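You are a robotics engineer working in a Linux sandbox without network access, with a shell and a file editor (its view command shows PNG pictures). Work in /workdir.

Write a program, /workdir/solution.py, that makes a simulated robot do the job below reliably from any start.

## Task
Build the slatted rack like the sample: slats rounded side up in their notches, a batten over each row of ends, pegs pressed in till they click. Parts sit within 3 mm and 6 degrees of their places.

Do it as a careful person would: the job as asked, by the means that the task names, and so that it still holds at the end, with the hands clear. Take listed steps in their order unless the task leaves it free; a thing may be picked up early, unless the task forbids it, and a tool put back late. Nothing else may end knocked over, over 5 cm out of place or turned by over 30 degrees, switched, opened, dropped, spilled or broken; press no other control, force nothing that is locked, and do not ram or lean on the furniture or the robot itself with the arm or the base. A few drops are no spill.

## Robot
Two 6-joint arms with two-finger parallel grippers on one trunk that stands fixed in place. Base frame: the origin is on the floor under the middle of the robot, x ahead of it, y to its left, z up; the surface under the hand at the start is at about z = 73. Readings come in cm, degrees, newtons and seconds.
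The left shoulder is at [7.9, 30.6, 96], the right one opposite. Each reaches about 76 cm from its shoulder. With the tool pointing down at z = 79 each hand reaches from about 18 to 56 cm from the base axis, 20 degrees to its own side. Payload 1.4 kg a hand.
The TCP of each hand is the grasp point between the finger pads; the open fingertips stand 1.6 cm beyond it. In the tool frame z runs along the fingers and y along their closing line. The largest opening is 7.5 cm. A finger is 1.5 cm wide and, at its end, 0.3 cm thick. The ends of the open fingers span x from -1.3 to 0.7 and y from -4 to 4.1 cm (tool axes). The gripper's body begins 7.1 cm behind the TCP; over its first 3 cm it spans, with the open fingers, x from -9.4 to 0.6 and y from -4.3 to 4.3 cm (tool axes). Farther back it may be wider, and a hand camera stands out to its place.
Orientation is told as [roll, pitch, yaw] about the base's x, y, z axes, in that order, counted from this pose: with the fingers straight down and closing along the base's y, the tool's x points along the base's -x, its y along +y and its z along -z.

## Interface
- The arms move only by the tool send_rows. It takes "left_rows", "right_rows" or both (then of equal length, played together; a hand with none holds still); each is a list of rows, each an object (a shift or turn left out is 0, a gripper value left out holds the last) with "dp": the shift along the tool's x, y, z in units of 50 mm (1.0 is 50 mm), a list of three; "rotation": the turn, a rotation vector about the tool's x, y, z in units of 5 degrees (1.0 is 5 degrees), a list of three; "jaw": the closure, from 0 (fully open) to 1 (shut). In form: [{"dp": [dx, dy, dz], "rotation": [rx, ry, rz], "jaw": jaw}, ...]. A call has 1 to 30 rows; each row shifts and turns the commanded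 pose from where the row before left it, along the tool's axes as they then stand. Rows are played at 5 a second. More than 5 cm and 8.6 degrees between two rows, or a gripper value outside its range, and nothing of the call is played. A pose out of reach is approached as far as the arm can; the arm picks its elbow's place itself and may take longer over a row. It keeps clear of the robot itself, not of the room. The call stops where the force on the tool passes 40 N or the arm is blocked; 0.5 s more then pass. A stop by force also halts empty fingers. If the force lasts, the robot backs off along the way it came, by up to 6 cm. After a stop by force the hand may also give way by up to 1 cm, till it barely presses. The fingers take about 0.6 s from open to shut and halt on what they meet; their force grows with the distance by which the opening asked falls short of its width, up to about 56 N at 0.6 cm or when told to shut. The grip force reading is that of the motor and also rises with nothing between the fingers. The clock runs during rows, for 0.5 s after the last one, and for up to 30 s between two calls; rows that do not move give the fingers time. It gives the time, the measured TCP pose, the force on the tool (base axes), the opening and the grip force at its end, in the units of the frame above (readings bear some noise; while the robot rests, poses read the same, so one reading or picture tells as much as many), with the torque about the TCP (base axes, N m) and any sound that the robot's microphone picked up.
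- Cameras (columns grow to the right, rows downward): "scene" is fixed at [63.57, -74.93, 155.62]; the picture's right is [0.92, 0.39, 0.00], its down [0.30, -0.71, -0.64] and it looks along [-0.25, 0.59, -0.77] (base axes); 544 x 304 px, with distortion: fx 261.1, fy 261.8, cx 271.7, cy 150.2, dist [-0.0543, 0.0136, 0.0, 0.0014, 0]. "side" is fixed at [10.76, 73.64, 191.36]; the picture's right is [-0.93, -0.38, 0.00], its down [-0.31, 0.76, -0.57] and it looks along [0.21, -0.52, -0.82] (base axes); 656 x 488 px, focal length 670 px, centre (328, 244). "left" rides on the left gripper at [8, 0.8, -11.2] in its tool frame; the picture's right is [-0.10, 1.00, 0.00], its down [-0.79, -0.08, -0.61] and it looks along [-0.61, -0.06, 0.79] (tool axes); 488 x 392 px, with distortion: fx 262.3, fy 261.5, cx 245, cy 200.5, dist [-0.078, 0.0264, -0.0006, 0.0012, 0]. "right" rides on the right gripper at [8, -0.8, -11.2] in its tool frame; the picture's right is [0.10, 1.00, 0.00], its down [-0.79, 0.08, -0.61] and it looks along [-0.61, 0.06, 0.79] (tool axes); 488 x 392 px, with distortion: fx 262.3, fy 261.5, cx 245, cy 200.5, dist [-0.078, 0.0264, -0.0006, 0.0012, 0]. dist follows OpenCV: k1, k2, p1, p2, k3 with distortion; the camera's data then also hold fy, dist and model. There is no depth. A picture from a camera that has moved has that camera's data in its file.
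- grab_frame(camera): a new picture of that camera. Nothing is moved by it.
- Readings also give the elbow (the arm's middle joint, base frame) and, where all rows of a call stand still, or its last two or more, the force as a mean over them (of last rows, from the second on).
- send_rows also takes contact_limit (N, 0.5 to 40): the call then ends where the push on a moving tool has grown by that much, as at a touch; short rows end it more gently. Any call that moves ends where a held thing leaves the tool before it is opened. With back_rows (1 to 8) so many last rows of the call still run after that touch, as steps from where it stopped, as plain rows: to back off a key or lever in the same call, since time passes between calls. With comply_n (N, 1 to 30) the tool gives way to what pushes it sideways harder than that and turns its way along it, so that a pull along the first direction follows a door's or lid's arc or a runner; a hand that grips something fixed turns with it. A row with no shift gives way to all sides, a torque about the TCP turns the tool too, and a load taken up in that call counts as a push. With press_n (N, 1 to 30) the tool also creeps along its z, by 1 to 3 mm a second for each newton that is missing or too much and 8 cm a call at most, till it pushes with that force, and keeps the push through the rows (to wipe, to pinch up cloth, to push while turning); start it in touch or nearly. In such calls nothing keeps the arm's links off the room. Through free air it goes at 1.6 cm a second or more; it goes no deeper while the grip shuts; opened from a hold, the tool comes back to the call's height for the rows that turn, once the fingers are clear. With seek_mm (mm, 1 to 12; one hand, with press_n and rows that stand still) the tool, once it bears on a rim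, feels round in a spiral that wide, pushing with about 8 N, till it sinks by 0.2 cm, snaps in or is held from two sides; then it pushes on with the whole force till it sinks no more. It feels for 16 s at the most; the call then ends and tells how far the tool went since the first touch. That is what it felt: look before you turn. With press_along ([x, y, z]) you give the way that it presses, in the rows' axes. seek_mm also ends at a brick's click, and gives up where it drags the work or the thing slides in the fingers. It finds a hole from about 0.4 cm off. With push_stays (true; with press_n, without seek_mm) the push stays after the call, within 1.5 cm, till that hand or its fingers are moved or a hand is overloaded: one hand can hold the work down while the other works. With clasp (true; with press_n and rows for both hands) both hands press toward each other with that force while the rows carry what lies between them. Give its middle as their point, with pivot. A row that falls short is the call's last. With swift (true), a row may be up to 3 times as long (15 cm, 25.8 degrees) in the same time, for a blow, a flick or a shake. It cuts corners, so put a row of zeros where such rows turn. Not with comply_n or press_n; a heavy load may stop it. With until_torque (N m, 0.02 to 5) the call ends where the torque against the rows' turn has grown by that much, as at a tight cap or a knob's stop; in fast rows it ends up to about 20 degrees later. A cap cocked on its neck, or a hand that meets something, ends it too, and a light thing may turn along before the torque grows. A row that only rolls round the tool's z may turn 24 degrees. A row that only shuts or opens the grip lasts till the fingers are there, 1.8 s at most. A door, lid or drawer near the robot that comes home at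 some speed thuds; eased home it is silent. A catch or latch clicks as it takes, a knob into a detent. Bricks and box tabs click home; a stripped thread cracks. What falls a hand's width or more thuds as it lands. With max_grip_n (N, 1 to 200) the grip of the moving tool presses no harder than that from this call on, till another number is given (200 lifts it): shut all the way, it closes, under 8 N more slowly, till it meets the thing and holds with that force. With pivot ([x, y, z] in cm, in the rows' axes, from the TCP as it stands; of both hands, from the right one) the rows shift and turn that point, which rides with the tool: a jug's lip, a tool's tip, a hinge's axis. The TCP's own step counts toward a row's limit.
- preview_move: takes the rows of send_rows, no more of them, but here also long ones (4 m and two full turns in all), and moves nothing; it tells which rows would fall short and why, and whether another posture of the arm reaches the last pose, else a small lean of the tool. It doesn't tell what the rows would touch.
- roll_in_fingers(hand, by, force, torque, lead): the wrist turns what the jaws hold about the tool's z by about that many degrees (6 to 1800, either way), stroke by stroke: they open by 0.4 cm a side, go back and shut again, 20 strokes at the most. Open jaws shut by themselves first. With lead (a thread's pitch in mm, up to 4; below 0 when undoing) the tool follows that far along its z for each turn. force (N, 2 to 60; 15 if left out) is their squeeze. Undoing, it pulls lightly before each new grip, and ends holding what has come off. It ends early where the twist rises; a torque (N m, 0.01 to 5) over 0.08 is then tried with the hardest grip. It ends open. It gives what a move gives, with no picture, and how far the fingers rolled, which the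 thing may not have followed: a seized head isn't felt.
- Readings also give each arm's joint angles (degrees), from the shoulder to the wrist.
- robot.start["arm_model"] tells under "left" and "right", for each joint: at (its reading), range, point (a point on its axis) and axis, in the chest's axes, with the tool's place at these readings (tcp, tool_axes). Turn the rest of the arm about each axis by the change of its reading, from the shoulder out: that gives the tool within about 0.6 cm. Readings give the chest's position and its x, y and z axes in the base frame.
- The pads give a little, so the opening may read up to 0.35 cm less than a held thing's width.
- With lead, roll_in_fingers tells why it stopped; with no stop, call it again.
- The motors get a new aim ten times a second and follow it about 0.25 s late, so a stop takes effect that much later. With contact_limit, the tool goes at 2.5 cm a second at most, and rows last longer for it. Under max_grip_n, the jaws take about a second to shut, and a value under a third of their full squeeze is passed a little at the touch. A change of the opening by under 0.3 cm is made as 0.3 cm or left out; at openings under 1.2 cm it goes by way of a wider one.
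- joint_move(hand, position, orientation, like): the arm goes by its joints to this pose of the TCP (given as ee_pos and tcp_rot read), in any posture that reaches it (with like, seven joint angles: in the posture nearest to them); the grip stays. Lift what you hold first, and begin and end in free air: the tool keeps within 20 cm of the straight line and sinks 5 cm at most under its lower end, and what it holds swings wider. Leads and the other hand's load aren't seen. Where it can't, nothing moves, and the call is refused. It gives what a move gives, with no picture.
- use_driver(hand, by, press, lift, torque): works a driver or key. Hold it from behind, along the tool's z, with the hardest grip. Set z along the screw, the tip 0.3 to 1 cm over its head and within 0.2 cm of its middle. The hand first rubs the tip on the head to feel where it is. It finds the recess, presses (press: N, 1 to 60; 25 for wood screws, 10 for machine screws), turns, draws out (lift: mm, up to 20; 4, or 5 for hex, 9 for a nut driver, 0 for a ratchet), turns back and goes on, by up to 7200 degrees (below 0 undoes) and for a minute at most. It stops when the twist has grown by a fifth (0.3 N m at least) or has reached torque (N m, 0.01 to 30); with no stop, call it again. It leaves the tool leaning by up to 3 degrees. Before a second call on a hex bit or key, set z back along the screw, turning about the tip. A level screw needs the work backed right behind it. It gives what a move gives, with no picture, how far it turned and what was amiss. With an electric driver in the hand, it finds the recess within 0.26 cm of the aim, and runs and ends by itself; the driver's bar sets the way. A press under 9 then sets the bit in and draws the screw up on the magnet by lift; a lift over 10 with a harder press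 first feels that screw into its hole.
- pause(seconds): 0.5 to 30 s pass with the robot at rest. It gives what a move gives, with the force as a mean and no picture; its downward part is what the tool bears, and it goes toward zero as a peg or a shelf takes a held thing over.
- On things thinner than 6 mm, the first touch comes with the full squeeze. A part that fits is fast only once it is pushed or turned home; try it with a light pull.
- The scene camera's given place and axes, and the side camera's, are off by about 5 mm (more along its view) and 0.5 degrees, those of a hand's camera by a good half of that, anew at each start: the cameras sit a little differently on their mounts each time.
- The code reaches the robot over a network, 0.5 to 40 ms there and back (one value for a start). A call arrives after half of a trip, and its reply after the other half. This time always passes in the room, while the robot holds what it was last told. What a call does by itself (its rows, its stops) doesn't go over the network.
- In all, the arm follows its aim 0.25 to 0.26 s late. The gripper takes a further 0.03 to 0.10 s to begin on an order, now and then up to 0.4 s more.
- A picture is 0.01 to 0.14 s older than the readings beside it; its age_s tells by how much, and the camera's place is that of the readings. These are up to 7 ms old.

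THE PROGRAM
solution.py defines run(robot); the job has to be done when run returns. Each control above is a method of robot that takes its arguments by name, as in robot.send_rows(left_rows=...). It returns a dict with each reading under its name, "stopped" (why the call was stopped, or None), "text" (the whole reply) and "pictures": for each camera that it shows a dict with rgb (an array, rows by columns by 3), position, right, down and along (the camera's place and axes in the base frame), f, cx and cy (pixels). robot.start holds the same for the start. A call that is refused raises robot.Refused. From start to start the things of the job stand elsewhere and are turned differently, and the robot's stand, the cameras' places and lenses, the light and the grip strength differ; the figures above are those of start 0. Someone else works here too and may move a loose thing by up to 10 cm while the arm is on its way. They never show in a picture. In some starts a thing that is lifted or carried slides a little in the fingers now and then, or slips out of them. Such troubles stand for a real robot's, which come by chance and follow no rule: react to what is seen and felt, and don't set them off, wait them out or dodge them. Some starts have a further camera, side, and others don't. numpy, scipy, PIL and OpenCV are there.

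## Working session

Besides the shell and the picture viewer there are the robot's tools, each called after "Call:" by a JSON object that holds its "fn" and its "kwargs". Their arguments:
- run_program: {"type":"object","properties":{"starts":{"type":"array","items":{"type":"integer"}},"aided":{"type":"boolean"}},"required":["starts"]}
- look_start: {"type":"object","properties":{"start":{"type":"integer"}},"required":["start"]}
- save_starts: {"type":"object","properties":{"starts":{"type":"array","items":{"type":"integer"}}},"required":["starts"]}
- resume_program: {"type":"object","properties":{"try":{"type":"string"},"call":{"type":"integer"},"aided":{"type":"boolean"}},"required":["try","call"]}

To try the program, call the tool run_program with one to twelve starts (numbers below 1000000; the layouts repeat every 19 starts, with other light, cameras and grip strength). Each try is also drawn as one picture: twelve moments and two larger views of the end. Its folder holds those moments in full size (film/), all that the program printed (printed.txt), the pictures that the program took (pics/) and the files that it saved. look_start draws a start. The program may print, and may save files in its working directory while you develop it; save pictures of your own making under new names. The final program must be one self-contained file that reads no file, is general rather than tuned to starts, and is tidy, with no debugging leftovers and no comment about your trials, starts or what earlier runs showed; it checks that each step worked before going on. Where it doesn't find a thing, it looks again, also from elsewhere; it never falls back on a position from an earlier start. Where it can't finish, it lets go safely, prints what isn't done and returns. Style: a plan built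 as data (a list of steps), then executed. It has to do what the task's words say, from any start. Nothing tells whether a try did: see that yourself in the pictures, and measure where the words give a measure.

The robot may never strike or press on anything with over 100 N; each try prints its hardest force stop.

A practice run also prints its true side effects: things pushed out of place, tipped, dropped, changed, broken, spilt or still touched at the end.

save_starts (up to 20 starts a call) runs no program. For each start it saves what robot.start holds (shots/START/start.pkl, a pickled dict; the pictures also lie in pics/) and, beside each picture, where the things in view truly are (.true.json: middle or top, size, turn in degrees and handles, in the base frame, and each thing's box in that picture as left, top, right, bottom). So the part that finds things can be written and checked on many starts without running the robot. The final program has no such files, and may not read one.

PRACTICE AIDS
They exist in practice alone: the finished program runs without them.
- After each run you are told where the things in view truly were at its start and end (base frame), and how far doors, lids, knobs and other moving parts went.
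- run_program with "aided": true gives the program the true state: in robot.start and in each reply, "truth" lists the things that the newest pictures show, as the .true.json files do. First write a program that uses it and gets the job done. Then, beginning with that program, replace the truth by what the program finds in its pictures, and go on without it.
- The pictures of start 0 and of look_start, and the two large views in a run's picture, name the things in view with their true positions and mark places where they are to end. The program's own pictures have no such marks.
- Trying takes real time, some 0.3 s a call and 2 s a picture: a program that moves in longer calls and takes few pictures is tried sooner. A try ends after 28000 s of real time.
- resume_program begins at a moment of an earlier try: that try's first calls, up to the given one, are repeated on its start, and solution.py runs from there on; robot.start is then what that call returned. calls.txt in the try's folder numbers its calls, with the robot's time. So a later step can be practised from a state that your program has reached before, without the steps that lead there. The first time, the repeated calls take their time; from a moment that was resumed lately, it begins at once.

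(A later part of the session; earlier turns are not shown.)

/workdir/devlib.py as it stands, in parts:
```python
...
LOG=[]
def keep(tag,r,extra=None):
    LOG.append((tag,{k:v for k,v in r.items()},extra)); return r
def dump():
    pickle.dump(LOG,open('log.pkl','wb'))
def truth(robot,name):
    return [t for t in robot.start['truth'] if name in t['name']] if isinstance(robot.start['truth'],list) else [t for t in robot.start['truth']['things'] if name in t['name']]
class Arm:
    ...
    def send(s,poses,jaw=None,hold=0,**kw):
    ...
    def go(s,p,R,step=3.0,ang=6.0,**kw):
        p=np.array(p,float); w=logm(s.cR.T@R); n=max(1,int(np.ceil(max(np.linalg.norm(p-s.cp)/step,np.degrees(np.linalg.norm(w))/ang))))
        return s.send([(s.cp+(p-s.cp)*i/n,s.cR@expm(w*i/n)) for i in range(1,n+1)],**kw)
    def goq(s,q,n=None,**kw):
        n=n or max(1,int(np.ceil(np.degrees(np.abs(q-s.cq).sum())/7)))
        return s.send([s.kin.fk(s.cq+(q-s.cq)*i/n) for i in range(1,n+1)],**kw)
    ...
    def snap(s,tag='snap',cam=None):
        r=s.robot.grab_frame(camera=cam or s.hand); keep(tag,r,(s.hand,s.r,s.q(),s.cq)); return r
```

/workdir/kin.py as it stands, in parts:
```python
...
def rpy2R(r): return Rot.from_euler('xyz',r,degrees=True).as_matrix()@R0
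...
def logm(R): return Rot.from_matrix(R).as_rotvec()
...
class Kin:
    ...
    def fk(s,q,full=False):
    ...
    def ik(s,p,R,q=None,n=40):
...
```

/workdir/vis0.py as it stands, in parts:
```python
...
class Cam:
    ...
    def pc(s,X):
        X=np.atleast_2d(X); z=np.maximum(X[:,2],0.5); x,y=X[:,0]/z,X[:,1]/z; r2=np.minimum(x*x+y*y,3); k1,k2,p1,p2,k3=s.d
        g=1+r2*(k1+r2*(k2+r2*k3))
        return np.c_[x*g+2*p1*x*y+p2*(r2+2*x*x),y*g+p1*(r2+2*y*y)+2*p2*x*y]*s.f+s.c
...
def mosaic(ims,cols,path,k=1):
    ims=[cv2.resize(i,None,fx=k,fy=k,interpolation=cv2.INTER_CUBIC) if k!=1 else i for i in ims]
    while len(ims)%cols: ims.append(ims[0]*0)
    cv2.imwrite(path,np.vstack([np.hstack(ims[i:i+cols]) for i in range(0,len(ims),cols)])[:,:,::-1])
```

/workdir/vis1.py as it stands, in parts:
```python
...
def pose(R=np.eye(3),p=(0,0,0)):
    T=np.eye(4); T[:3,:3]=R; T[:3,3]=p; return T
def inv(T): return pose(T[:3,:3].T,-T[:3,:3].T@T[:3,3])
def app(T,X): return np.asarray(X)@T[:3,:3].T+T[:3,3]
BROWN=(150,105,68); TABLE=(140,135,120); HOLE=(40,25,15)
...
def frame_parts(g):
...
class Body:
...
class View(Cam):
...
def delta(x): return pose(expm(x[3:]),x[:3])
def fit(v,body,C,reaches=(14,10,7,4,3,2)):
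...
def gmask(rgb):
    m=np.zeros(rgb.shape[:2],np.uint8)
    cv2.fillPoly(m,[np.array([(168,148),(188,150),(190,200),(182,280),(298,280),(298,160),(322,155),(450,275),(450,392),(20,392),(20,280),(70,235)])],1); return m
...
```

View /workdir/tmp/a.png

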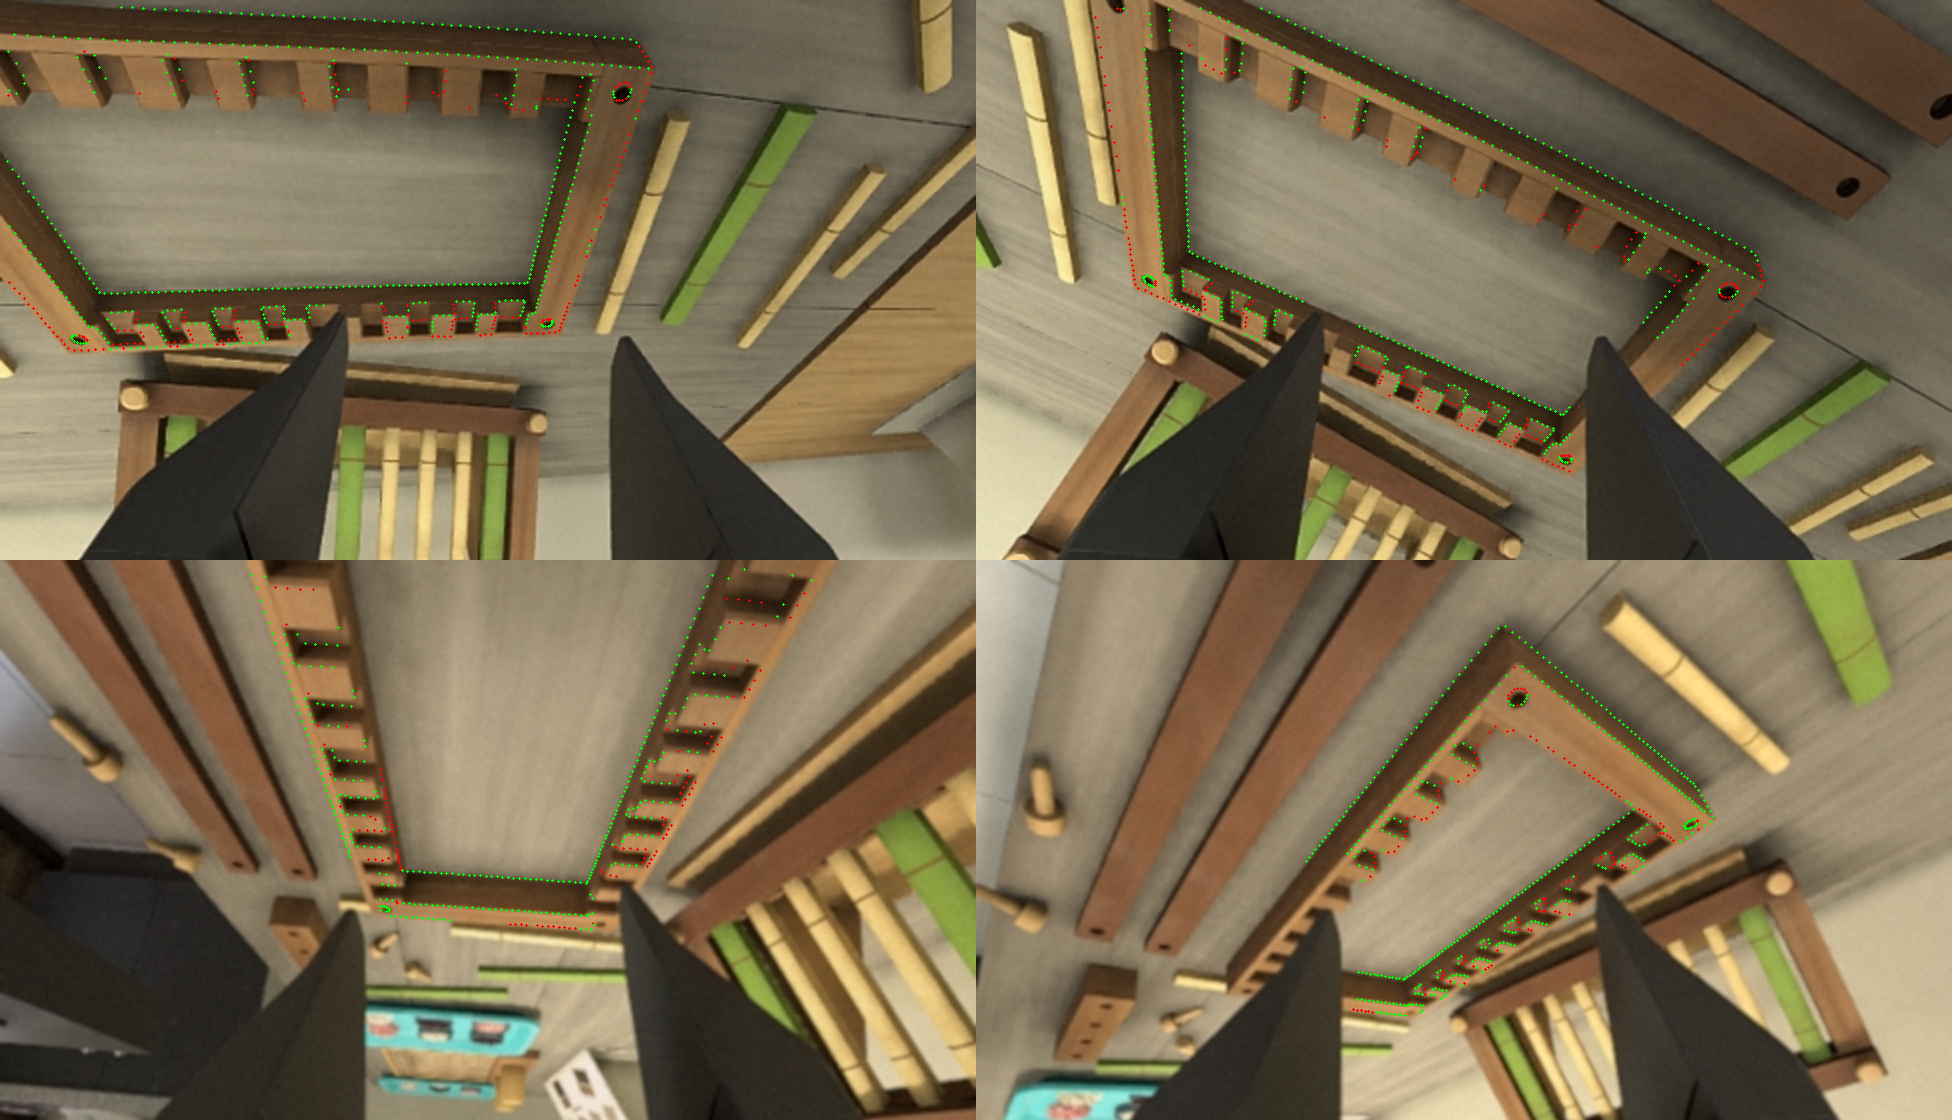

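```bash
cd /workdir; cat > tmp/geo.py <<'E'
import sys; sys.path.insert(0,'.')
from vis1 import *
out=pickle.load(open('tmp/fits.pkl','rb'))
V=[View(o['pic'],gmask(o['pic']['rgb'])) for o in out]
g=dict(G); g.update(rail=2.8,bar=2.6); keys=list(g)
for rnd,reach in enumerate((6,5,4,3,3,2,2,2)):
    body=Body(frame_parts(g),BROWN); dX=[]
    for k in keys:
        g2=dict(g); g2[k]+=1e-3; dX.append((Body(frame_parts(g2),BROWN,body.counts).X-body.X)/1e-3)
    Hs=np.eye(len(keys))*10; bs=np.zeros(len(keys)); st=[]
    for o,v in zip(out,V):
        C,info=fit(v,body,o['C'],(reach,)); o['C']=C; o['info']=info
        i,uv,n=info['i'],info['uv'],info['n']
        f=lambda x,X:((v.pc(app(C@delta(x),X))-uv)*n).sum(1)
        r=f(np.zeros(6),body.X[i]); J=np.stack([(f(e*1e-4,body.X[i])-r)/1e-4 for e in np.eye(6)],1)
        K=np.stack([(f(np.zeros(6),body.X[i]+1e-4*d[i])-r)/1e-4 for d in dX],1)
        w=1/(1+(r/max(.4,reach*.25))**2); A=J.T@(J*w[:,None]); B=J.T@(K*w[:,None])
        Hs+=K.T@(K*w[:,None])-B.T@np.linalg.solve(A,B); bs+=K.T@(w*r)-B.T@np.linalg.solve(A,J.T@(w*r)); st.append((info['inl'],info['med']))
    d=-np.linalg.solve(Hs,bs)*(1.5 if rnd<6 else 1)
    for k,x in zip(keys,d): g[k]+=x
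    print(np.mean(st,0),{k:round(float(x),3) for k,x in g.items()})
pickle.dump((out,g),open('tmp/fits2.pkl','wb'))
E
python3 tmp/geo.py
cat > tmp/rect.py <<'E'
import sys; sys.path.insert(0,'.')
from vis1 import *
out,g=pickle.load(open('tmp/fits2.pkl','rb'))
def rect(P,sel,nrm):
    acc=0;W=0
    for o in out:
        v=View(o['pic'],gmask(o['pic']['rgb'])); Ci=inv(o['C'])
        for fl in (np.diag([1,1,1]),np.diag([-1,-1,1]),np.diag([1,-1,1]),np.diag([-1,1,1])):
            X=P.reshape(-1,3)@fl; d=Ci[:3,3]-X; dist=np.linalg.norm(d,axis=1); cs=(d@(fl@nrm))/dist
            Xc=app(o['C'],X); uv=v.pc(Xc).astype(np.float32).reshape(P.shape[:2]+(2,))
            ok=(cv2.remap(1-v.mask,uv,None,cv2.INTER_NEAREST)>0).ravel()&(Xc[:,2]>3)&(cs>0.3)
            w=(ok*(cs/dist*20)**6).reshape(P.shape[:2]+(1,))
            acc=acc+w*cv2.remap(v.rgb,uv,None,cv2.INTER_CUBIC); W=W+w
    return ((acc/(W+1e-9)/255)**0.8*330).clip(0,255).astype(np.uint8)
k=80
y,x=np.meshgrid(np.arange(-1.5,18.5,1/k),np.arange(6.5,10.5,1/k)); a=rect(np.dstack([x,y,0*x+3]),None,np.array([0,0,1.]))
y,z=np.meshgrid(np.arange(-1.5,18.5,1/k),np.arange(3.5,-.5,-1/k)); b=rect(np.dstack([0*y+10-g['rail'],y,z]),None,np.array([-1.,0,0]))
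im=np.vstack([a,b])
for t in range(-1,19): cv2.line(im,(int((t+1.5)*k),310),(int((t+1.5)*k),330),(255,0,0),1); cv2.putText(im,str(t),(int((t+1.5)*k)+2,345),0,.4,(255,0,0))
mosaic([im],1,'tmp/a.png')
E
python3 tmp/rect.py
```

```text
[0.77 0.39] {'bar': 2.602, 'rail': 2.807, 'wall': 0.588, 'floor': 1.735, 'pitch': 3.358, 'p0': 3.337, 'p4': 3.327, 'nw': 1.309, 'ww': 2.03, 'ch': 0.086, 'chz': 0.488, 'hx': 8.527, 'hy': 16.266, 'hr': 0.363}
[0.85 0.28] {'bar': 2.61, 'rail': 2.798, 'wall': 0.578, 'floor': 1.742, 'pitch': 3.345, 'p0': 3.358, 'p4': 3.346, 'nw': 1.366, 'ww': 2.07, 'ch': 0.084, 'chz': 0.41, 'hx': 8.63, 'hy': 16.299, 'hr': 0.413}
[0.87 0.25] {'bar': 2.607, 'rail': 2.804, 'wall': 0.585, 'floor': 1.739, 'pitch': 3.35, 'p0': 3.354, 'p4': 3.349, 'nw': 1.376, 'ww': 2.08, 'ch': 0.087, 'chz': 0.302, 'hx': 8.594, 'hy': 16.295, 'hr': 0.403}
[0.88 0.23] {'bar': 2.603, 'rail': 2.804, 'wall': 0.588, 'floor': 1.738, 'pitch': 3.351, 'p0': 3.355, 'p4': 3.352, 'nw': 1.388, 'ww': 2.096, 'ch': 0.089, 'chz': -0.007, 'hx': 8.603, 'hy': 16.302, 'hr': 0.406}
[0.89 0.21] {'bar': 2.603, 'rail': 2.802, 'wall': 0.594, 'floor': 1.731, 'pitch': 3.35, 'p0': 3.355, 'p4': 3.355, 'nw': 1.421, 'ww': 2.123, 'ch': 0.082, 'chz': -0.022, 'hx': 8.598, 'hy': 16.304, 'hr': 0.406}
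[0.9  0.19] {'bar': 2.595, 'rail': 2.802, 'wall': 0.595, 'floor': 1.739, 'pitch': 3.356, 'p0': 3.355, 'p4': 3.345, 'nw': 1.423, 'ww': 2.128, 'ch': 0.046, 'chz': -0.16, 'hx': 8.597, 'hy': 16.31, 'hr': 0.405}
[0.87 0.22] {'bar': 2.595, 'rail': 2.81, 'wall': 0.593, 'floor': 1.719, 'pitch': 3.355, 'p0': 3.354, 'p4': 3.354, 'nw': 1.359, 'ww': 2.065, 'ch': 0.081, 'chz': -0.232, 'hx': 8.598, 'hy': 16.31, 'hr': 0.405}
[0.87 0.23] {'bar': 2.594, 'rail': 2.815, 'wall': 0.593, 'floor': 1.706, 'pitch': 3.354, 'p0': 3.353, 'p4': 3.362, 'nw': 1.236, 'ww': 1.944, 'ch': 0.142, 'chz': -0.427, 'hx': 8.598, 'hy': 16.311, 'hr': 0.404}
```

View /workdir/tmp/a.png

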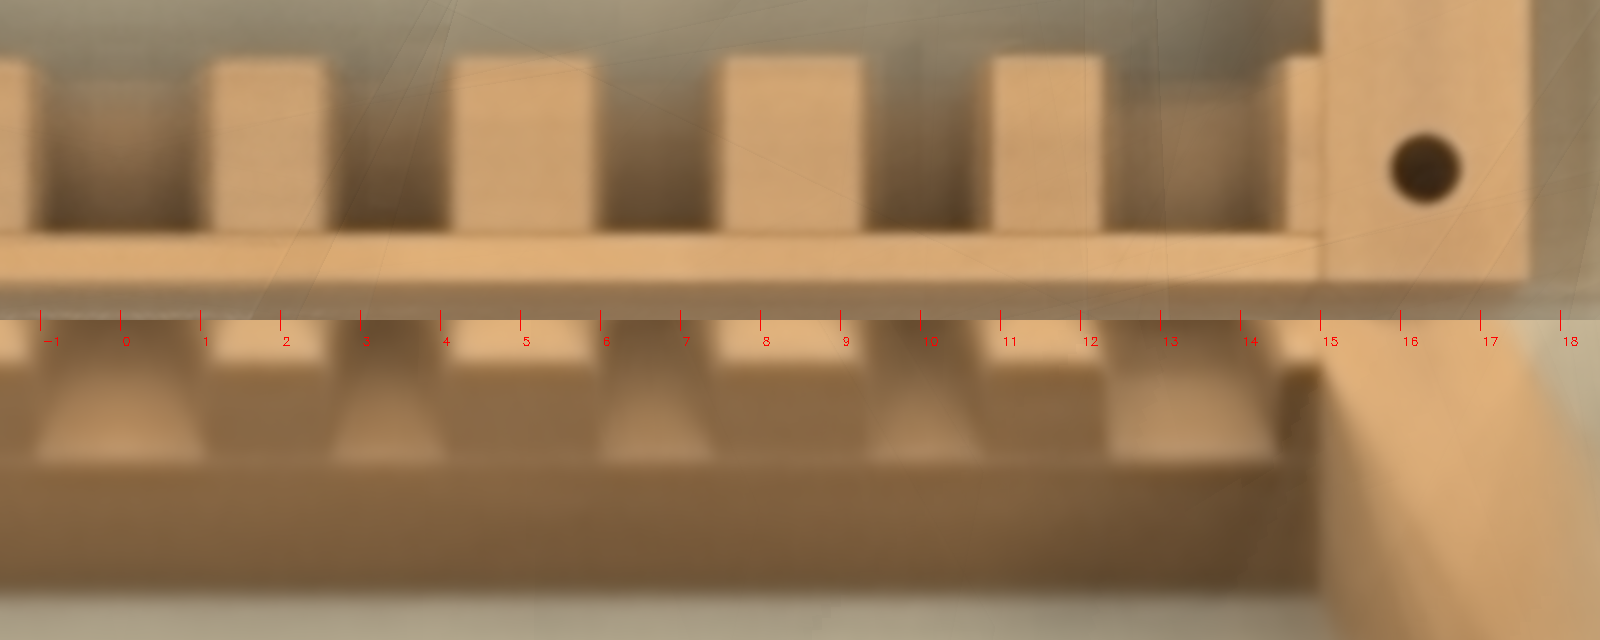

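```bash
cd /workdir; sed -i "s/^g=dict(G).*/g=dict(bar=2.6,rail=2.8,wall=0.6,floor=1.72,pitch=3.35,p0=3.35,p4=3.35,nw=1.44,ww=2.14,ch=0.06,chz=0.1,hx=8.6,hy=16.3,hr=0.41); keys=[k for k in g if k not in ('ch','chz')]/; s/(6,5,4,3,3,2,2,2)/(3,2,2)/; s/fits.pkl/fits2.pkl/; s/^out=pickle.load(\(.*\))$/out=pickle.load(\1)[0]/" tmp/geo.py; python3 tmp/geo.py
cat > tmp/cal.py <<'E'
import sys; sys.path.insert(0,'.')
from vis1 import *
from scipy.optimize import least_squares
out,g=pickle.load(open('tmp/fits2.pkl','rb'))
for run in ('003_start0','003_start3'):
  for h in('right','left'):
    O=[o for o in out if o['run']==run and o['hand']==h and o['info']['inl']>0.8]; k=Kin(O[0]['model'])
    Ms=[inv(pose(*k.fk(o['q'])[::-1]))@Cam(o['pic']).__class__.__dict__.get('x',None) if 0 else inv(pose(*k.fk(o['q'])[::-1]))@pose(Cam(o['pic']).R,Cam(o['pic']).p) for o in O]
    M=Ms[0].copy(); M[:3,3]=np.mean([m[:3,3] for m in Ms],0); M[:3,:3]=Rot.from_matrix([m[:3,:3] for m in Ms]).mean().as_matrix()
    for o in O:
        c=Cam(o['pic']); T=pose(c.R,c.p)@inv(M); o['qq']=k.ik(T[:3,3],T[:3,:3],o['q'])[0]
        p,R,P,A=k.fk(o['qq'],True)
        pts=[(P[1]+P[2])/2,(P[2]+P[3])/2,P[3]*.5+P[5]*.5,P[5]+R[:,2]*4]; ms=[1.4,1.0,0.8,0.9]
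        o['tau']=np.array([sum(np.cross((x-P[j])/100,[0,0,-9.81*m])@A[j] for x,m,l in zip(pts,ms,(1,2,3,5)) if l>=j) for j in range(6)])
        o['sg']=np.tanh(np.degrees(o['cq']-o['qq'])/0.2)
    def res(x,mode,full=False):
        r=[];E=[]
        for o in O:
            dq=x[:6].copy()
            if 'c' in mode: dq+=x[15:21]*o['tau']*0.1
            if 'b' in mode: dq+=x[21:27]*o['sg']
            if 's' in mode: dq+=x[27:33]*(o['qq']-np.radians([0,45,70,60,90,0]))
            T=pose(*k.fk(o['qq']+np.radians(dq))[::-1])@M@delta(np.r_[x[6:9],np.radians(x[9:12])])
            F=o['F']@delta(np.r_[x[12:14],0,0,0,np.radians(x[14])])
            D=inv(o['C'])@inv(T)@F; e=np.r_[D[:3,3],logm(D[:3,:3])]
            Hh=np.linalg.inv(np.linalg.inv(o['info']['H']*1.0)+np.diag([.02**2]*3+[.001**2]*3))
            r.append(np.linalg.cholesky(Hh).T@e)
            tcp=app(inv(M),[0,0,0.]); E.append(np.r_[(app(inv(F)@T,tcp)-app(inv(o['C']),tcp))*10,np.degrees(e[3:])])
        if full: return np.array(E)
        return np.r_[np.concatenate(r),x[6:9]/.3,x[9:12]/.4,x[12:15]/.3,x[15:]/5]
    print(run,h,len(O))
    for mode in('','c','cb','cs','cbs'):
        s=least_squares(res,np.zeros(33),args=(mode,)); x=s.x; E=res(x,mode,True)
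        print(' ',mode,'cost %.0f'%s.cost,'rms',np.sqrt((E**2).mean(0)),'off',x[:6],'cam',x[6:12], 'c',x[15:21] if 'c' in mode else '','b',x[21:27] if 'b' in mode else '','s',x[27:] if 's' in mode else '')
E
python3 tmp/cal.py
```

```text
[0.88 0.22] {'bar': 2.601, 'rail': 2.808, 'wall': 0.586, 'floor': 1.728, 'pitch': 3.353, 'p0': 3.353, 'p4': 3.353, 'nw': 1.43, 'ww': 2.134, 'ch': 0.06, 'chz': 0.1, 'hx': 8.601, 'hy': 16.303, 'hr': 0.404}
[0.9  0.22] {'bar': 2.596, 'rail': 2.806, 'wall': 0.589, 'floor': 1.727, 'pitch': 3.354, 'p0': 3.354, 'p4': 3.355, 'nw': 1.439, 'ww': 2.145, 'ch': 0.06, 'chz': 0.1, 'hx': 8.599, 'hy': 16.308, 'hr': 0.404}
[0.9  0.21] {'bar': 2.595, 'rail': 2.806, 'wall': 0.59, 'floor': 1.726, 'pitch': 3.354, 'p0': 3.354, 'p4': 3.355, 'nw': 1.441, 'ww': 2.149, 'ch': 0.06, 'chz': 0.1, 'hx': 8.599, 'hy': 16.309, 'hr': 0.405}
003_start0 right 22
   cost 1115 rms [0.95 1.36 1.14 0.33 0.37 0.2 ] off [-0.34  0.39  0.02 -0.82 -1.09  2.01] cam [ 0.32  0.21  0.04 -0.62  0.1  -0.08] c  b  s 
  c cost 831 rms [0.99 1.34 1.12 0.32 0.32 0.22] off [-0.3  -1.73  2.68 -0.81 -1.04  2.08] cam [ 0.36 -0.05  0.3  -0.67  0.08 -0.12] c [-0.    1.06 -3.4   9.26  9.89  0.  ] b  s 
  cb cost 450 rms [0.68 0.96 1.05 0.29 0.25 0.14] off [-0.33 -0.91  0.69 -0.78 -1.04  1.83] cam [ 0.29  0.06  0.28 -0.54  0.07 -0.09] c [-0.    0.77 -0.86  4.52  3.6  -0.  ] b [-0.23 -0.04 -0.   -0.04 -0.06 -0.03] s 
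  cs cost 704 rms [0.9  1.14 1.06 0.3  0.26 0.2 ] off [ 0.03  0.01  2.39 -1.64 -1.04  2.07] cam [ 0.37  0.29 -0.01 -0.56  0.07 -0.13] c [ 0.    0.04 -2.79  7.84  1.04 -0.  ] b  s [-0.65 -0.1  -0.36  0.17 -0.24 -0.07]
  cbs cost 419 rms [0.7  0.88 1.   0.29 0.22 0.14] off [-0.19 -0.31  1.13 -1.32 -1.05  1.83] cam [ 0.3   0.23  0.11 -0.5   0.07 -0.1 ] c [ 0.    0.35 -1.12  4.24  0.9   0.  ] b [-0.21 -0.04  0.01 -0.04 -0.07 -0.02] s [-0.29 -0.21 -0.32 -0.    0.02 -0.04]
003_start0 left 22
   cost 771 rms [1.01 1.24 1.22 0.22 0.22 0.14] off [ 0.43  0.11  0.4  -1.29  1.8   2.27] cam [-0.02 -0.06 -0.4  -0.51  0.37  0.3 ] c  b  s 
  c cost 567 rms [1.05 1.06 1.04 0.19 0.24 0.13] off [ 0.43 -1.38  1.27 -1.56  1.85  2.21] cam [ 0.01 -0.15 -0.31 -0.47  0.33  0.25] c [-0.    0.82 -0.39  4.49  0.87  0.01] b  s 
  cb cost 340 rms [0.72 0.84 1.02 0.2  0.19 0.13] off [ 0.44 -0.3   0.17 -1.47  1.85  2.27] cam [-0.02 -0.05 -0.31 -0.48  0.33  0.26] c [-0.    0.39  0.26  3.76  1.93  0.  ] b [-0.16 -0.03 -0.05 -0.04 -0.02 -0.05] s 
  cs cost 473 rms [0.9  0.96 1.01 0.17 0.18 0.17] off [ 0.89 -0.39 -0.71 -1.11  1.87  2.28] cam [-0.01 -0.12 -0.38 -0.46  0.35  0.27] c [ 0.    0.61  1.14 -0.37  0.77  0.02] b  s [-0.63 -0.19 -0.06 -0.47 -0.12 -0.08]
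  cbs cost 313 rms [0.65 0.81 0.98 0.19 0.18 0.14] off [ 0.58 -0.33 -1.09 -0.96  1.86  2.31] cam [-0.03 -0.13 -0.27 -0.51  0.35  0.28] c [ 0.    0.62  1.42  0.14 -3.51  0.01] b [-0.16 -0.03 -0.04 -0.03 -0.02 -0.06] s [-0.19 -0.1   0.03 -0.41 -0.47 -0.01]
003_start3 right 22
   cost 836 rms [1.06 1.38 0.94 0.3  0.3  0.19] off [ 0.31  0.26  0.44 -0.07  0.39  2.3 ] cam [-0.06 -0.03  0.18 -0.35 -0.01  0.02] c  b  s 
  c cost 642 rms [1.06 1.56 0.95 0.32 0.27 0.2 ] off [ 0.34 -1.78  2.2  -0.04  0.43  2.33] cam [-0.04 -0.3   0.41 -0.41 -0.02  0.01] c [ 0.    0.97 -1.69  6.24 10.31 -0.  ] b  s 
  cb cost 204 rms [0.63 0.85 0.79 0.24 0.21 0.11] off [ 0.25 -0.55  0.03 -0.    0.44  2.01] cam [-0.11 -0.16  0.41 -0.2  -0.    0.05] c [ 0.    0.55  0.45  2.6  -0.18 -0.  ] b [-0.23 -0.11 -0.07 -0.04 -0.1  -0.08] s 
  cs cost 523 rms [0.89 1.24 0.92 0.27 0.22 0.17] off [ 0.75 -0.38  1.   -0.36  0.45  2.35] cam [-0.03 -0.04  0.17 -0.33 -0.02 -0.  ] c [ 0.    0.52 -0.92  3.01  9.14  0.01] b  s [-0.82 -0.63 -0.37 -0.23  0.13 -0.14]
  cbs cost 188 rms [0.64 0.78 0.81 0.23 0.2  0.1 ] off [ 0.36 -1.21  0.43 -0.08  0.45  2.04] cam [-0.1  -0.12  0.37 -0.19 -0.    0.05] c [-0.    1.22 -0.52  2.44  2.24  0.  ] b [-0.22 -0.06 -0.02 -0.03 -0.11 -0.07] s [-0.21 -0.88 -0.22 -0.16  0.17 -0.07]
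003_start3 left 18
   cost 563 rms [0.81 1.49 1.4  0.34 0.24 0.18] off [-0.38  0.34  0.09  0.33 -0.25  2.85] cam [ 0.19  0.07  0.14 -0.25  0.16  0.04] c  b  s 
  c cost 391 rms [0.75 1.18 1.39 0.3  0.22 0.18] off [-0.34 -1.47  1.01  0.27 -0.19  2.86] cam [ 0.22 -0.15  0.33 -0.29  0.14  0.  ] c [ 0.    0.92 -0.46  5.35  5.99 -0.  ] b  s 
  cb cost 332 rms [0.64 1.24 1.31 0.31 0.22 0.19] off [-0.32 -0.83  0.39  0.37 -0.2   2.86] cam [ 0.21 -0.09  0.33 -0.28  0.13  0.  ] c [ 0.    0.6   0.02  3.87  5.01 -0.  ] b [-0.09  0.05  0.02 -0.03 -0.03  0.04] s 
  cs cost 367 rms [0.71 1.21 1.37 0.31 0.21 0.2 ] off [-0.12 -1.32  0.05  0.53 -0.19  2.87] cam [ 0.22 -0.13  0.28 -0.32  0.14  0.01] c [ 0.    1.21 -0.    3.31  1.41  0.01] b  s [-0.34 -0.35  0.03 -0.16 -0.33 -0.01]
  cbs cost 321 rms [0.62 1.24 1.31 0.31 0.22 0.2 ] off [-0.17 -0.68 -0.33  0.56 -0.2   2.89] cam [ 0.2  -0.09  0.31 -0.29  0.14  0.01] c [ 0.    0.68  0.58  1.63 -0.91 -0.  ] b [-0.08  0.05  0.02 -0.03 -0.04  0.02] s [-0.22 -0.18 -0.04 -0.25 -0.42 -0.04]
```

```bash
cd /workdir; cat > exp3.py <<'E'
def run(robot):
    keep('start',robot.start)
    fr=truth(robot,'frame')[0]; c=np.array(fr['centre'])
    arms={h:Arm(robot,h) for h in('left','right')}
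    for h,sg in (('left',1),('right',-1)):
        a=arms[h]; a.goq(a.ok((40,30*sg,105),rpy2R((0,-65,0))))
        for j in (0,.25,.5,.75,.9,1):
            a.send([(a.cp,a.cR)],jaw=j,hold=4); a.snap('jaw')
    l=arms['left']; a=arms['right']
    # the hands photograph each other
    l.goq(l.ok((36,8,92),rpy2R((0,-30,-90))))
    for yaw in (0,45,90,-45):
        a.goq(a.ok((36,-14,90),rpy2R((0,0,yaw)))); l.snap('other'); LOG[-1]=(LOG[-1][0],LOG[-1][1],LOG[-1][2]+(a.r,))
    l.goq(l.ok((30,40,95),rpy2R((0,0,0))))
    a.goq(a.ok((c[0]-4,c[1]-2,84),rpy2R((0,-10,0))))
    a.go((c[0]-4,c[1]-2,76),rpy2R((0,-10,0)),hold=2); a.snap()
    for i in range(6):
        a.go(a.cp+[-.8,0,0],a.cR,step=.4,hold=2)
    a.snap()
    a.go(a.cp+[2,0,8],a.cR)
    a.goq(a.ok((39,-35,84),rpy2R((0,0,0))));a.goq(a.ok((38,-31,84),rpy2R((0,0,0)))); a.snap()
    a.go((38,-31,76.5),a.cR,hold=2)
    for i in range(6):
        a.go(a.cp+[-.7,0,0],a.cR,step=.4,hold=2)
    a.go(a.cp+[4.2,0,0],a.cR);a.go((38,-31,84),a.cR); a.snap()
    a.go((44,-31,84),a.cR)
    a.go((41,-31,75.5),a.cR,hold=2)
    for i in range(10):
        a.go(a.cp+[0,0,-.5],a.cR,step=.4,hold=2)
    a.go(a.cp+[0,0,12],a.cR)
    dump()
E
cat kin.py devlib.py exp3.py > solution.py
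```

```text
(no output)
```

Call:
{"fn": "run_program", "kwargs": {"starts": [0], "aided": true}}

```text
start 0: the program ran to its end; ended at 105 s after 74 calls; force stops 0; side effects: none; picture: runs/004_start0/film.png
truly, at the start (base frame, cm): notched rack frame middle [50.8, -6.6, 74.5], turned -88.0 degrees; wide green slat middle [51.6, 21.9, 73.6], turned -88.0 degrees; narrow pale slat middle [45.5, 35.6, 73.6], turned -96.0 degrees; narrow pale slat middle [33.8, 22.1, 73.6], turned -41.0 degrees; narrow pale slat middle [54.7, 30.7, 73.6], turned -87.0 degrees; wide green slat middle [60.2, -40.8, 73.6], turned 99.0 degrees; narrow pale slat middle [52.8, 15.2, 73.6], turned -84.0 degrees; narrow pale slat middle [47.3, -27.0, 73.6], turned -89.0 degrees; narrow pale slat middle [57.1, -31.0, 73.6], turned -92.0 degrees; wide green slat middle [46.0, -50.6, 73.6], turned 100.0 degrees; dark batten middle [31.0, -5.0, 73.5], turned -90.0 degrees; dark batten middle [35.4, -5.4, 73.5], turned -89.0 degrees; wooden peg middle [44.2, -43.2, 73.9], turned -57.0 degrees; wooden peg middle [26.2, -9.4, 73.9], turned 102.0 degrees; wooden peg middle [25.9, -20.8, 73.7], turned 167.0 degrees; wooden peg middle [41.1, -35.1, 73.7], turned 52.0 degrees
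truly, at the end (base frame, cm): notched rack frame middle [49.8, -6.7, 74.5], turned -89.0 degrees; wide green slat middle [51.6, 21.9, 73.6], turned -88.0 degrees; narrow pale slat middle [45.5, 35.6, 73.6], turned -96.0 degrees; narrow pale slat middle [33.8, 22.1, 73.6], turned -41.0 degrees; narrow pale slat middle [54.7, 30.7, 73.6], turned -87.0 degrees; wide green slat middle [60.2, -40.8, 73.6], turned 99.0 degrees; narrow pale slat middle [52.8, 15.2, 73.6], turned -84.0 degrees; narrow pale slat middle [47.3, -27.0, 73.6], turned -89.0 degrees; narrow pale slat middle [57.1, -31.0, 73.6], turned -92.0 degrees; wide green slat middle [46.0, -50.6, 73.6], turned 100.0 degrees; dark batten middle [31.0, -5.0, 73.5], turned -90.0 degrees; dark batten middle [35.4, -5.4, 73.5], turned -89.0 degrees; wooden peg middle [44.2, -43.2, 73.9], turned -57.0 degrees; wooden peg middle [26.2, -9.4, 73.9], turned 102.0 degrees; wooden peg middle [25.9, -20.8, 73.7], turned 167.0 degrees; wooden peg middle [41.1, -35.1, 73.7], turned 52.0 degrees
0.2] F [2.4, 0.5, -0.4] 0.0 None 75.8 []
right cmd [ 38. -31.  84.] err [ 0.04 -0.16 -0.2 ] [-0.2  0.7  0.2] F [3.0, 0.0, -0.4] 0.0 None 76.9 []
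right cmd [ 38.  -31.   76.5] err [ 0.28 -0.06  0.46] [-0.3 -0.7  0.2] F [0.1, -0.1, 1.1] 0.0 None 78.5 []
right cmd [ 37.3 -31.   76.5] err [-0.06 -0.04 -0.14] [-0.2  0.3  0.2] F [1.1, -0.5, -0.5] 0.0 None 79.8 []
right cmd [ 36.6 -31.   76.5] err [-0.16 -0.06 -0.36] [-0.2  0.9  0.1] F [1.5, -0.4, -1.2] 0.0 None 81.1 []
right cmd [ 35.9 -31.   76.5] err [ 0.   -0.07 -0.33] [-0.2  0.7  0.1] F [2.1, 0.0, -0.8] 0.0 None 82.4 []
right cmd [ 35.2 -31.   76.5] err [ 0.27  0.   -0.26] [-0.2  0.1  0.1] F [2.1, -0.6, -0.9] 0.0 None 83.7 []
right cmd [ 34.5 -31.   76.5] err [ 0.29 -0.01 -0.21] [-0.2 -0.   0.1] F [2.0, 0.1, -0.5] 0.0 None 85.0 []
right cmd [ 33.8 -31.   76.5] err [ 0.29 -0.01 -0.25] [-0.2 -0.1 -0. ] F [1.6, -0.5, -0.3] 0.0 None 86.3 []
right cmd [ 38.  -31.   76.5] err [-0.06 -0.15  0.14] [-0.2 -0.5  0.1] F [-2.5, -0.4, 0.2] 0.0 None 87.2 []
right cmd [ 38. -31.  84.] err [-0.34 -0.1  -0.66] [-0.2  0.9  0.1] F [0.8, -0.1, -1.7] 0.0 None 88.3 []
right cmd [ 44. -31.  84.] err [-0.04 -0.27  0.24] [-0.2 -0.4  0.2] F [-3.7, 0.4, -0.3] 0.0 None 89.2 []
right cmd [ 41.  -31.   75.5] err [ 0.42 -0.2   0.57] [-0.2 -0.8  0.2] F [0.4, 0.4, 0.2] 0.0 None 90.9 []
right cmd [ 41. -31.  75.] err [ 0.37 -0.14  0.47] [-0.2 -0.6  0.2] F [0.4, -1.3, 0.4] 0.0 None 92.2 []
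right cmd [ 41.  -31.   74.5] err [ 0.45 -0.16  0.44] [-0.2 -0.7  0.2] F [0.7, 0.1, 1.3] 0.0 None 93.5 []
right cmd [ 41. -31.  74.] err [ 0.37 -0.15  0.55] [-0.2 -0.5  0.2] F [0.2, -0.4, 2.8] 0.0 None 94.9 []
right cmd [ 41.  -31.   73.5] err [ 0.37 -0.14  1.03] [-0.2 -0.5  0.2] F [-1.2, -1.0, 6.0] 0.0 None 96.2 []
right cmd [ 41. -31.  73.] err [ 0.37 -0.13  1.51] [-0.2 -0.5  0.2] F [-0.2, -0.7, 7.2] 0.0 None 97.5 []
right cmd [ 41.  -31.   72.5] err [ 0.4  -0.12  1.98] [-0.3 -0.5  0.2] F [-1.1, -0.8, 10.3] 0.0 None 98.8 []
right cmd [ 41. -31.  72.] err [ 0.39 -0.12  2.45] [-0.3 -0.5  0.2] F [-2.7, 0.2, 11.9] 0.0 None 100.1 []
right cmd [ 41.  -31.   71.5] err [ 0.39 -0.12  2.93] [-0.3 -0.4  0.2] F [-3.6, -1.5, 14.6] 0.0 None 101.4 []
right cmd [ 41. -31.  71.] err [ 0.36 -0.16  3.43] [-0.3 -0.1  0.2] F [-2.9, -0.3, 18.7] 0.0 None 102.7 []
right cmd [ 41.  -31.   70.5] err [ 0.37 -0.15  3.9 ] [-0.3  0.1  0.2] F [-1.8, -0.7, 21.6] 0.0 None 104.0 []
right cmd [ 41.  -31.   82.5] err [-0.44 -0.09 -0.67] [-0.2  1.   0.1] F [-0.2, 0.0, -1.4] 0.0 None 105.3 []
```

```bash
cd /workdir; sed -n 20,32p runs/004_start0/printed.txt; cat > tmp/t.py <<'E'
import sys; sys.path.insert(0,'.')
from vis1 import *
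L=pickle.load(open('runs/004_start0/log.pkl','rb'))
g=lambda l:((list(l[1]['pictures'].values())[0]['rgb']/255.)**0.7*255).astype(np.uint8)
J=[l for l in L if l[0]=='jaw']; print([l[2][1][l[2][0]+'_opening'] for l in J])
mosaic([g(J[i]) for i in (0,3,5,6,9,11)]+[g(l) for l in L if l[0] in('other','snap')][:8],4,'tmp/a.png')
E
python3 tmp/t.py
```

```text
left cmd [30. 40. 95.] err [ 0.23 -0.13 -0.17] [-0.3 -0.1 -0.8] F [1.2, -0.1, -0.2] 0.0 None 57.5 []
right cmd [46.8 -8.6 84. ] err [-0.2 -0.1  0.3] [ 0.5  0.2 -0.4] F [1.5, 0.2, 0.4] 0.0 None 61.6 []
right cmd [46.8 -8.6 76. ] err [0.21 0.16 0.76] [ 0.8 -0.5 -0.3] F [-0.4, -0.5, 1.0] 0.0 None 63.1 []
right cmd [46.  -8.6 76. ] err [-0.14 -0.12 -0.33] [0.2 0.7 0. ] F [2.0, 0.8, 0.0] 0.0 None 64.4 []
right cmd [45.2 -8.6 76. ] err [-0.19 -0.15 -0.62] [-0.   1.   0.3] F [1.8, 1.4, -0.1] 0.0 None 65.7 []
right cmd [44.4 -8.6 76. ] err [ 0.08 -0.12 -0.57] [0.2 0.5 0.2] F [2.4, 1.5, 0.0] 0.0 None 67.0 []
right cmd [43.6 -8.6 76. ] err [ 0.7  -0.04 -0.34] [ 0.3 -0.8  0.1] F [3.3, 1.5, -0.8] 0.0 None 68.3 []
right cmd [42.8 -8.6 76. ] err [ 1.21  0.03 -0.14] [ 0.6 -1.9 -0.1] F [2.9, 0.6, -0.8] 0.0 None 69.6 []
right cmd [42.  -8.6 76. ] err [1.59 0.13 0.07] [ 0.6 -2.6 -0.2] F [4.5, 1.1, -0.3] 0.0 None 71.0 []
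right cmd [44.  -8.6 84. ] err [-0.36 -0.18 -0.91] [-0.8  0.5 -0. ] F [-0.6, -0.7, -1.2] 0.0 None 72.1 []
right cmd [ 39. -35.  84.] err [ 0.1   0.13 -0.35] [-0.3  0.3  0.2] F [2.4, 0.5, -0.4] 0.0 None 75.8 []
right cmd [ 38. -31.  84.] err [ 0.04 -0.16 -0.2 ] [-0.2  0.7  0.2] F [3.0, 0.0, -0.4] 0.0 None 76.9 []
right cmd [ 38.  -31.   76.5] err [ 0.28 -0.06  0.46] [-0.3 -0.7  0.2] F [0.1, -0.1, 1.1] 0.0 None 78.5 []
[7.5, 5.6, 3.8, 1.9, 0.8, 0.0, 7.5, 5.6, 3.8, 1.9, 0.8, 0.0]
```

View /workdir/tmp/a.png

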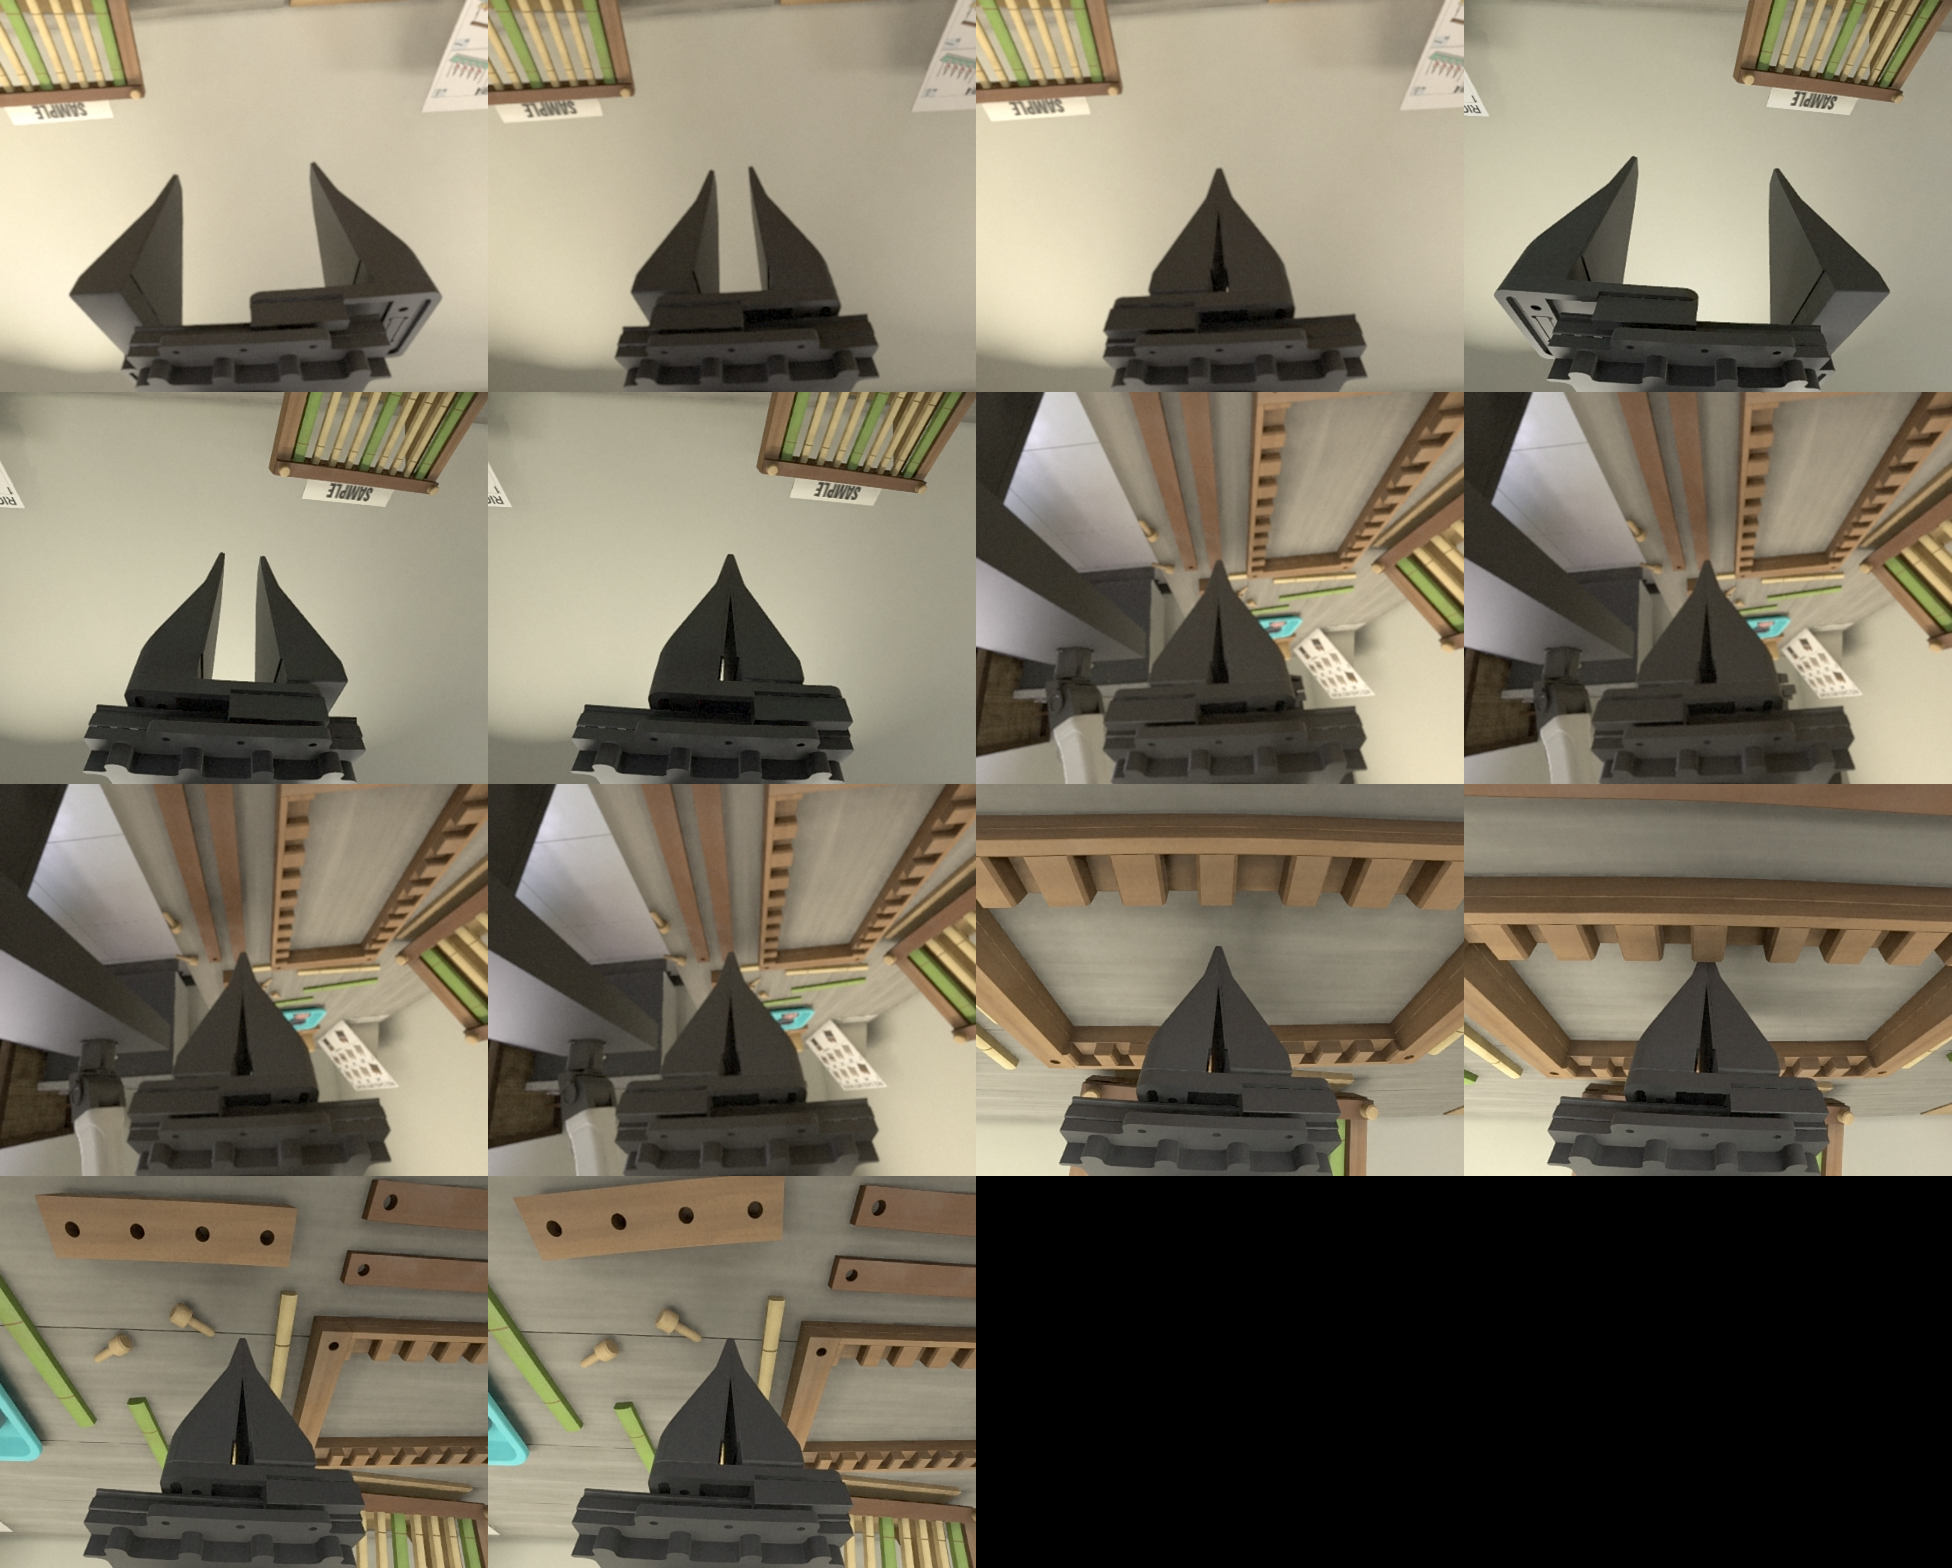

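```bash
cd /workdir; cat > exp4.py <<'E'
def run(robot):
    keep('start',robot.start)
    arms={h:Arm(robot,h) for h in('left','right')}
    l=arms['left']; a=arms['right']
    for h,p in (('left',(30,40,95)),('right',(30,-40,95))):
        r=robot.joint_move(hand=h,position=list(p),orientation=[0,0,0]); x=arms[h]; x.r=r; x.cp=np.array(p,float); x.cR=rpy2R((0,0,0)); x.cq=x.kin.ik(x.cp,x.cR)[0]
        print(r['text'] if h=='right' else '')
        for s in (1,-1,1,-1):
            q=x.cq.copy(); x.goq(q+s*0.05); x.goq(q,n=2,hold=2); print(np.round(np.degrees(x.cq-x.q()),2))
    a.quiet=l.quiet=True
    a.send([(a.cp,a.cR)],jaw=.8,hold=3)
    l.goq(l.ok((40,10,96),rpy2R((0,-20,-90))))
    for p,rpy in (((36,-10,81),(0,0,0)),((36,-5,84),(0,0,0)),((38,-8,82),(0,0,90)),((38,-8,82),(0,0,-90)),((38,-8,82),(0,0,45))):
        a.goq(a.ok(p,rpy2R(rpy))); l.snap('other'); LOG[-1]=(LOG[-1][0],LOG[-1][1],LOG[-1][2]+(a.r,))
    a.goq(a.ok((38,-20,88),rpy2R((0,0,0))))
    # tips towards each other
    l.send([(l.cp,l.cR)],jaw=.7,hold=3)
    l.goq(l.ok((38,4,86),rpy2R((-50,0,0))))
    a.goq(a.ok((38,-8,86),rpy2R((50,0,0))))
    a.quiet=False
    for y in (-4,-2,-1,-.5,0,.5,1): a.go((38,y,86),a.cR)
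    a.snap(); l.snap(); keep('side',robot.grab_frame(camera='side'))
    rows=a.rows if 0 else [{'dp':list(a.cR.T@[0,.1,0])}]*8
    print(robot.preview_move(right_rows=rows)['text'])
    a.go((38,-8,86),a.cR)
    dump()
E
cat kin.py devlib.py exp4.py > solution.py
```

```text
(no output)
```

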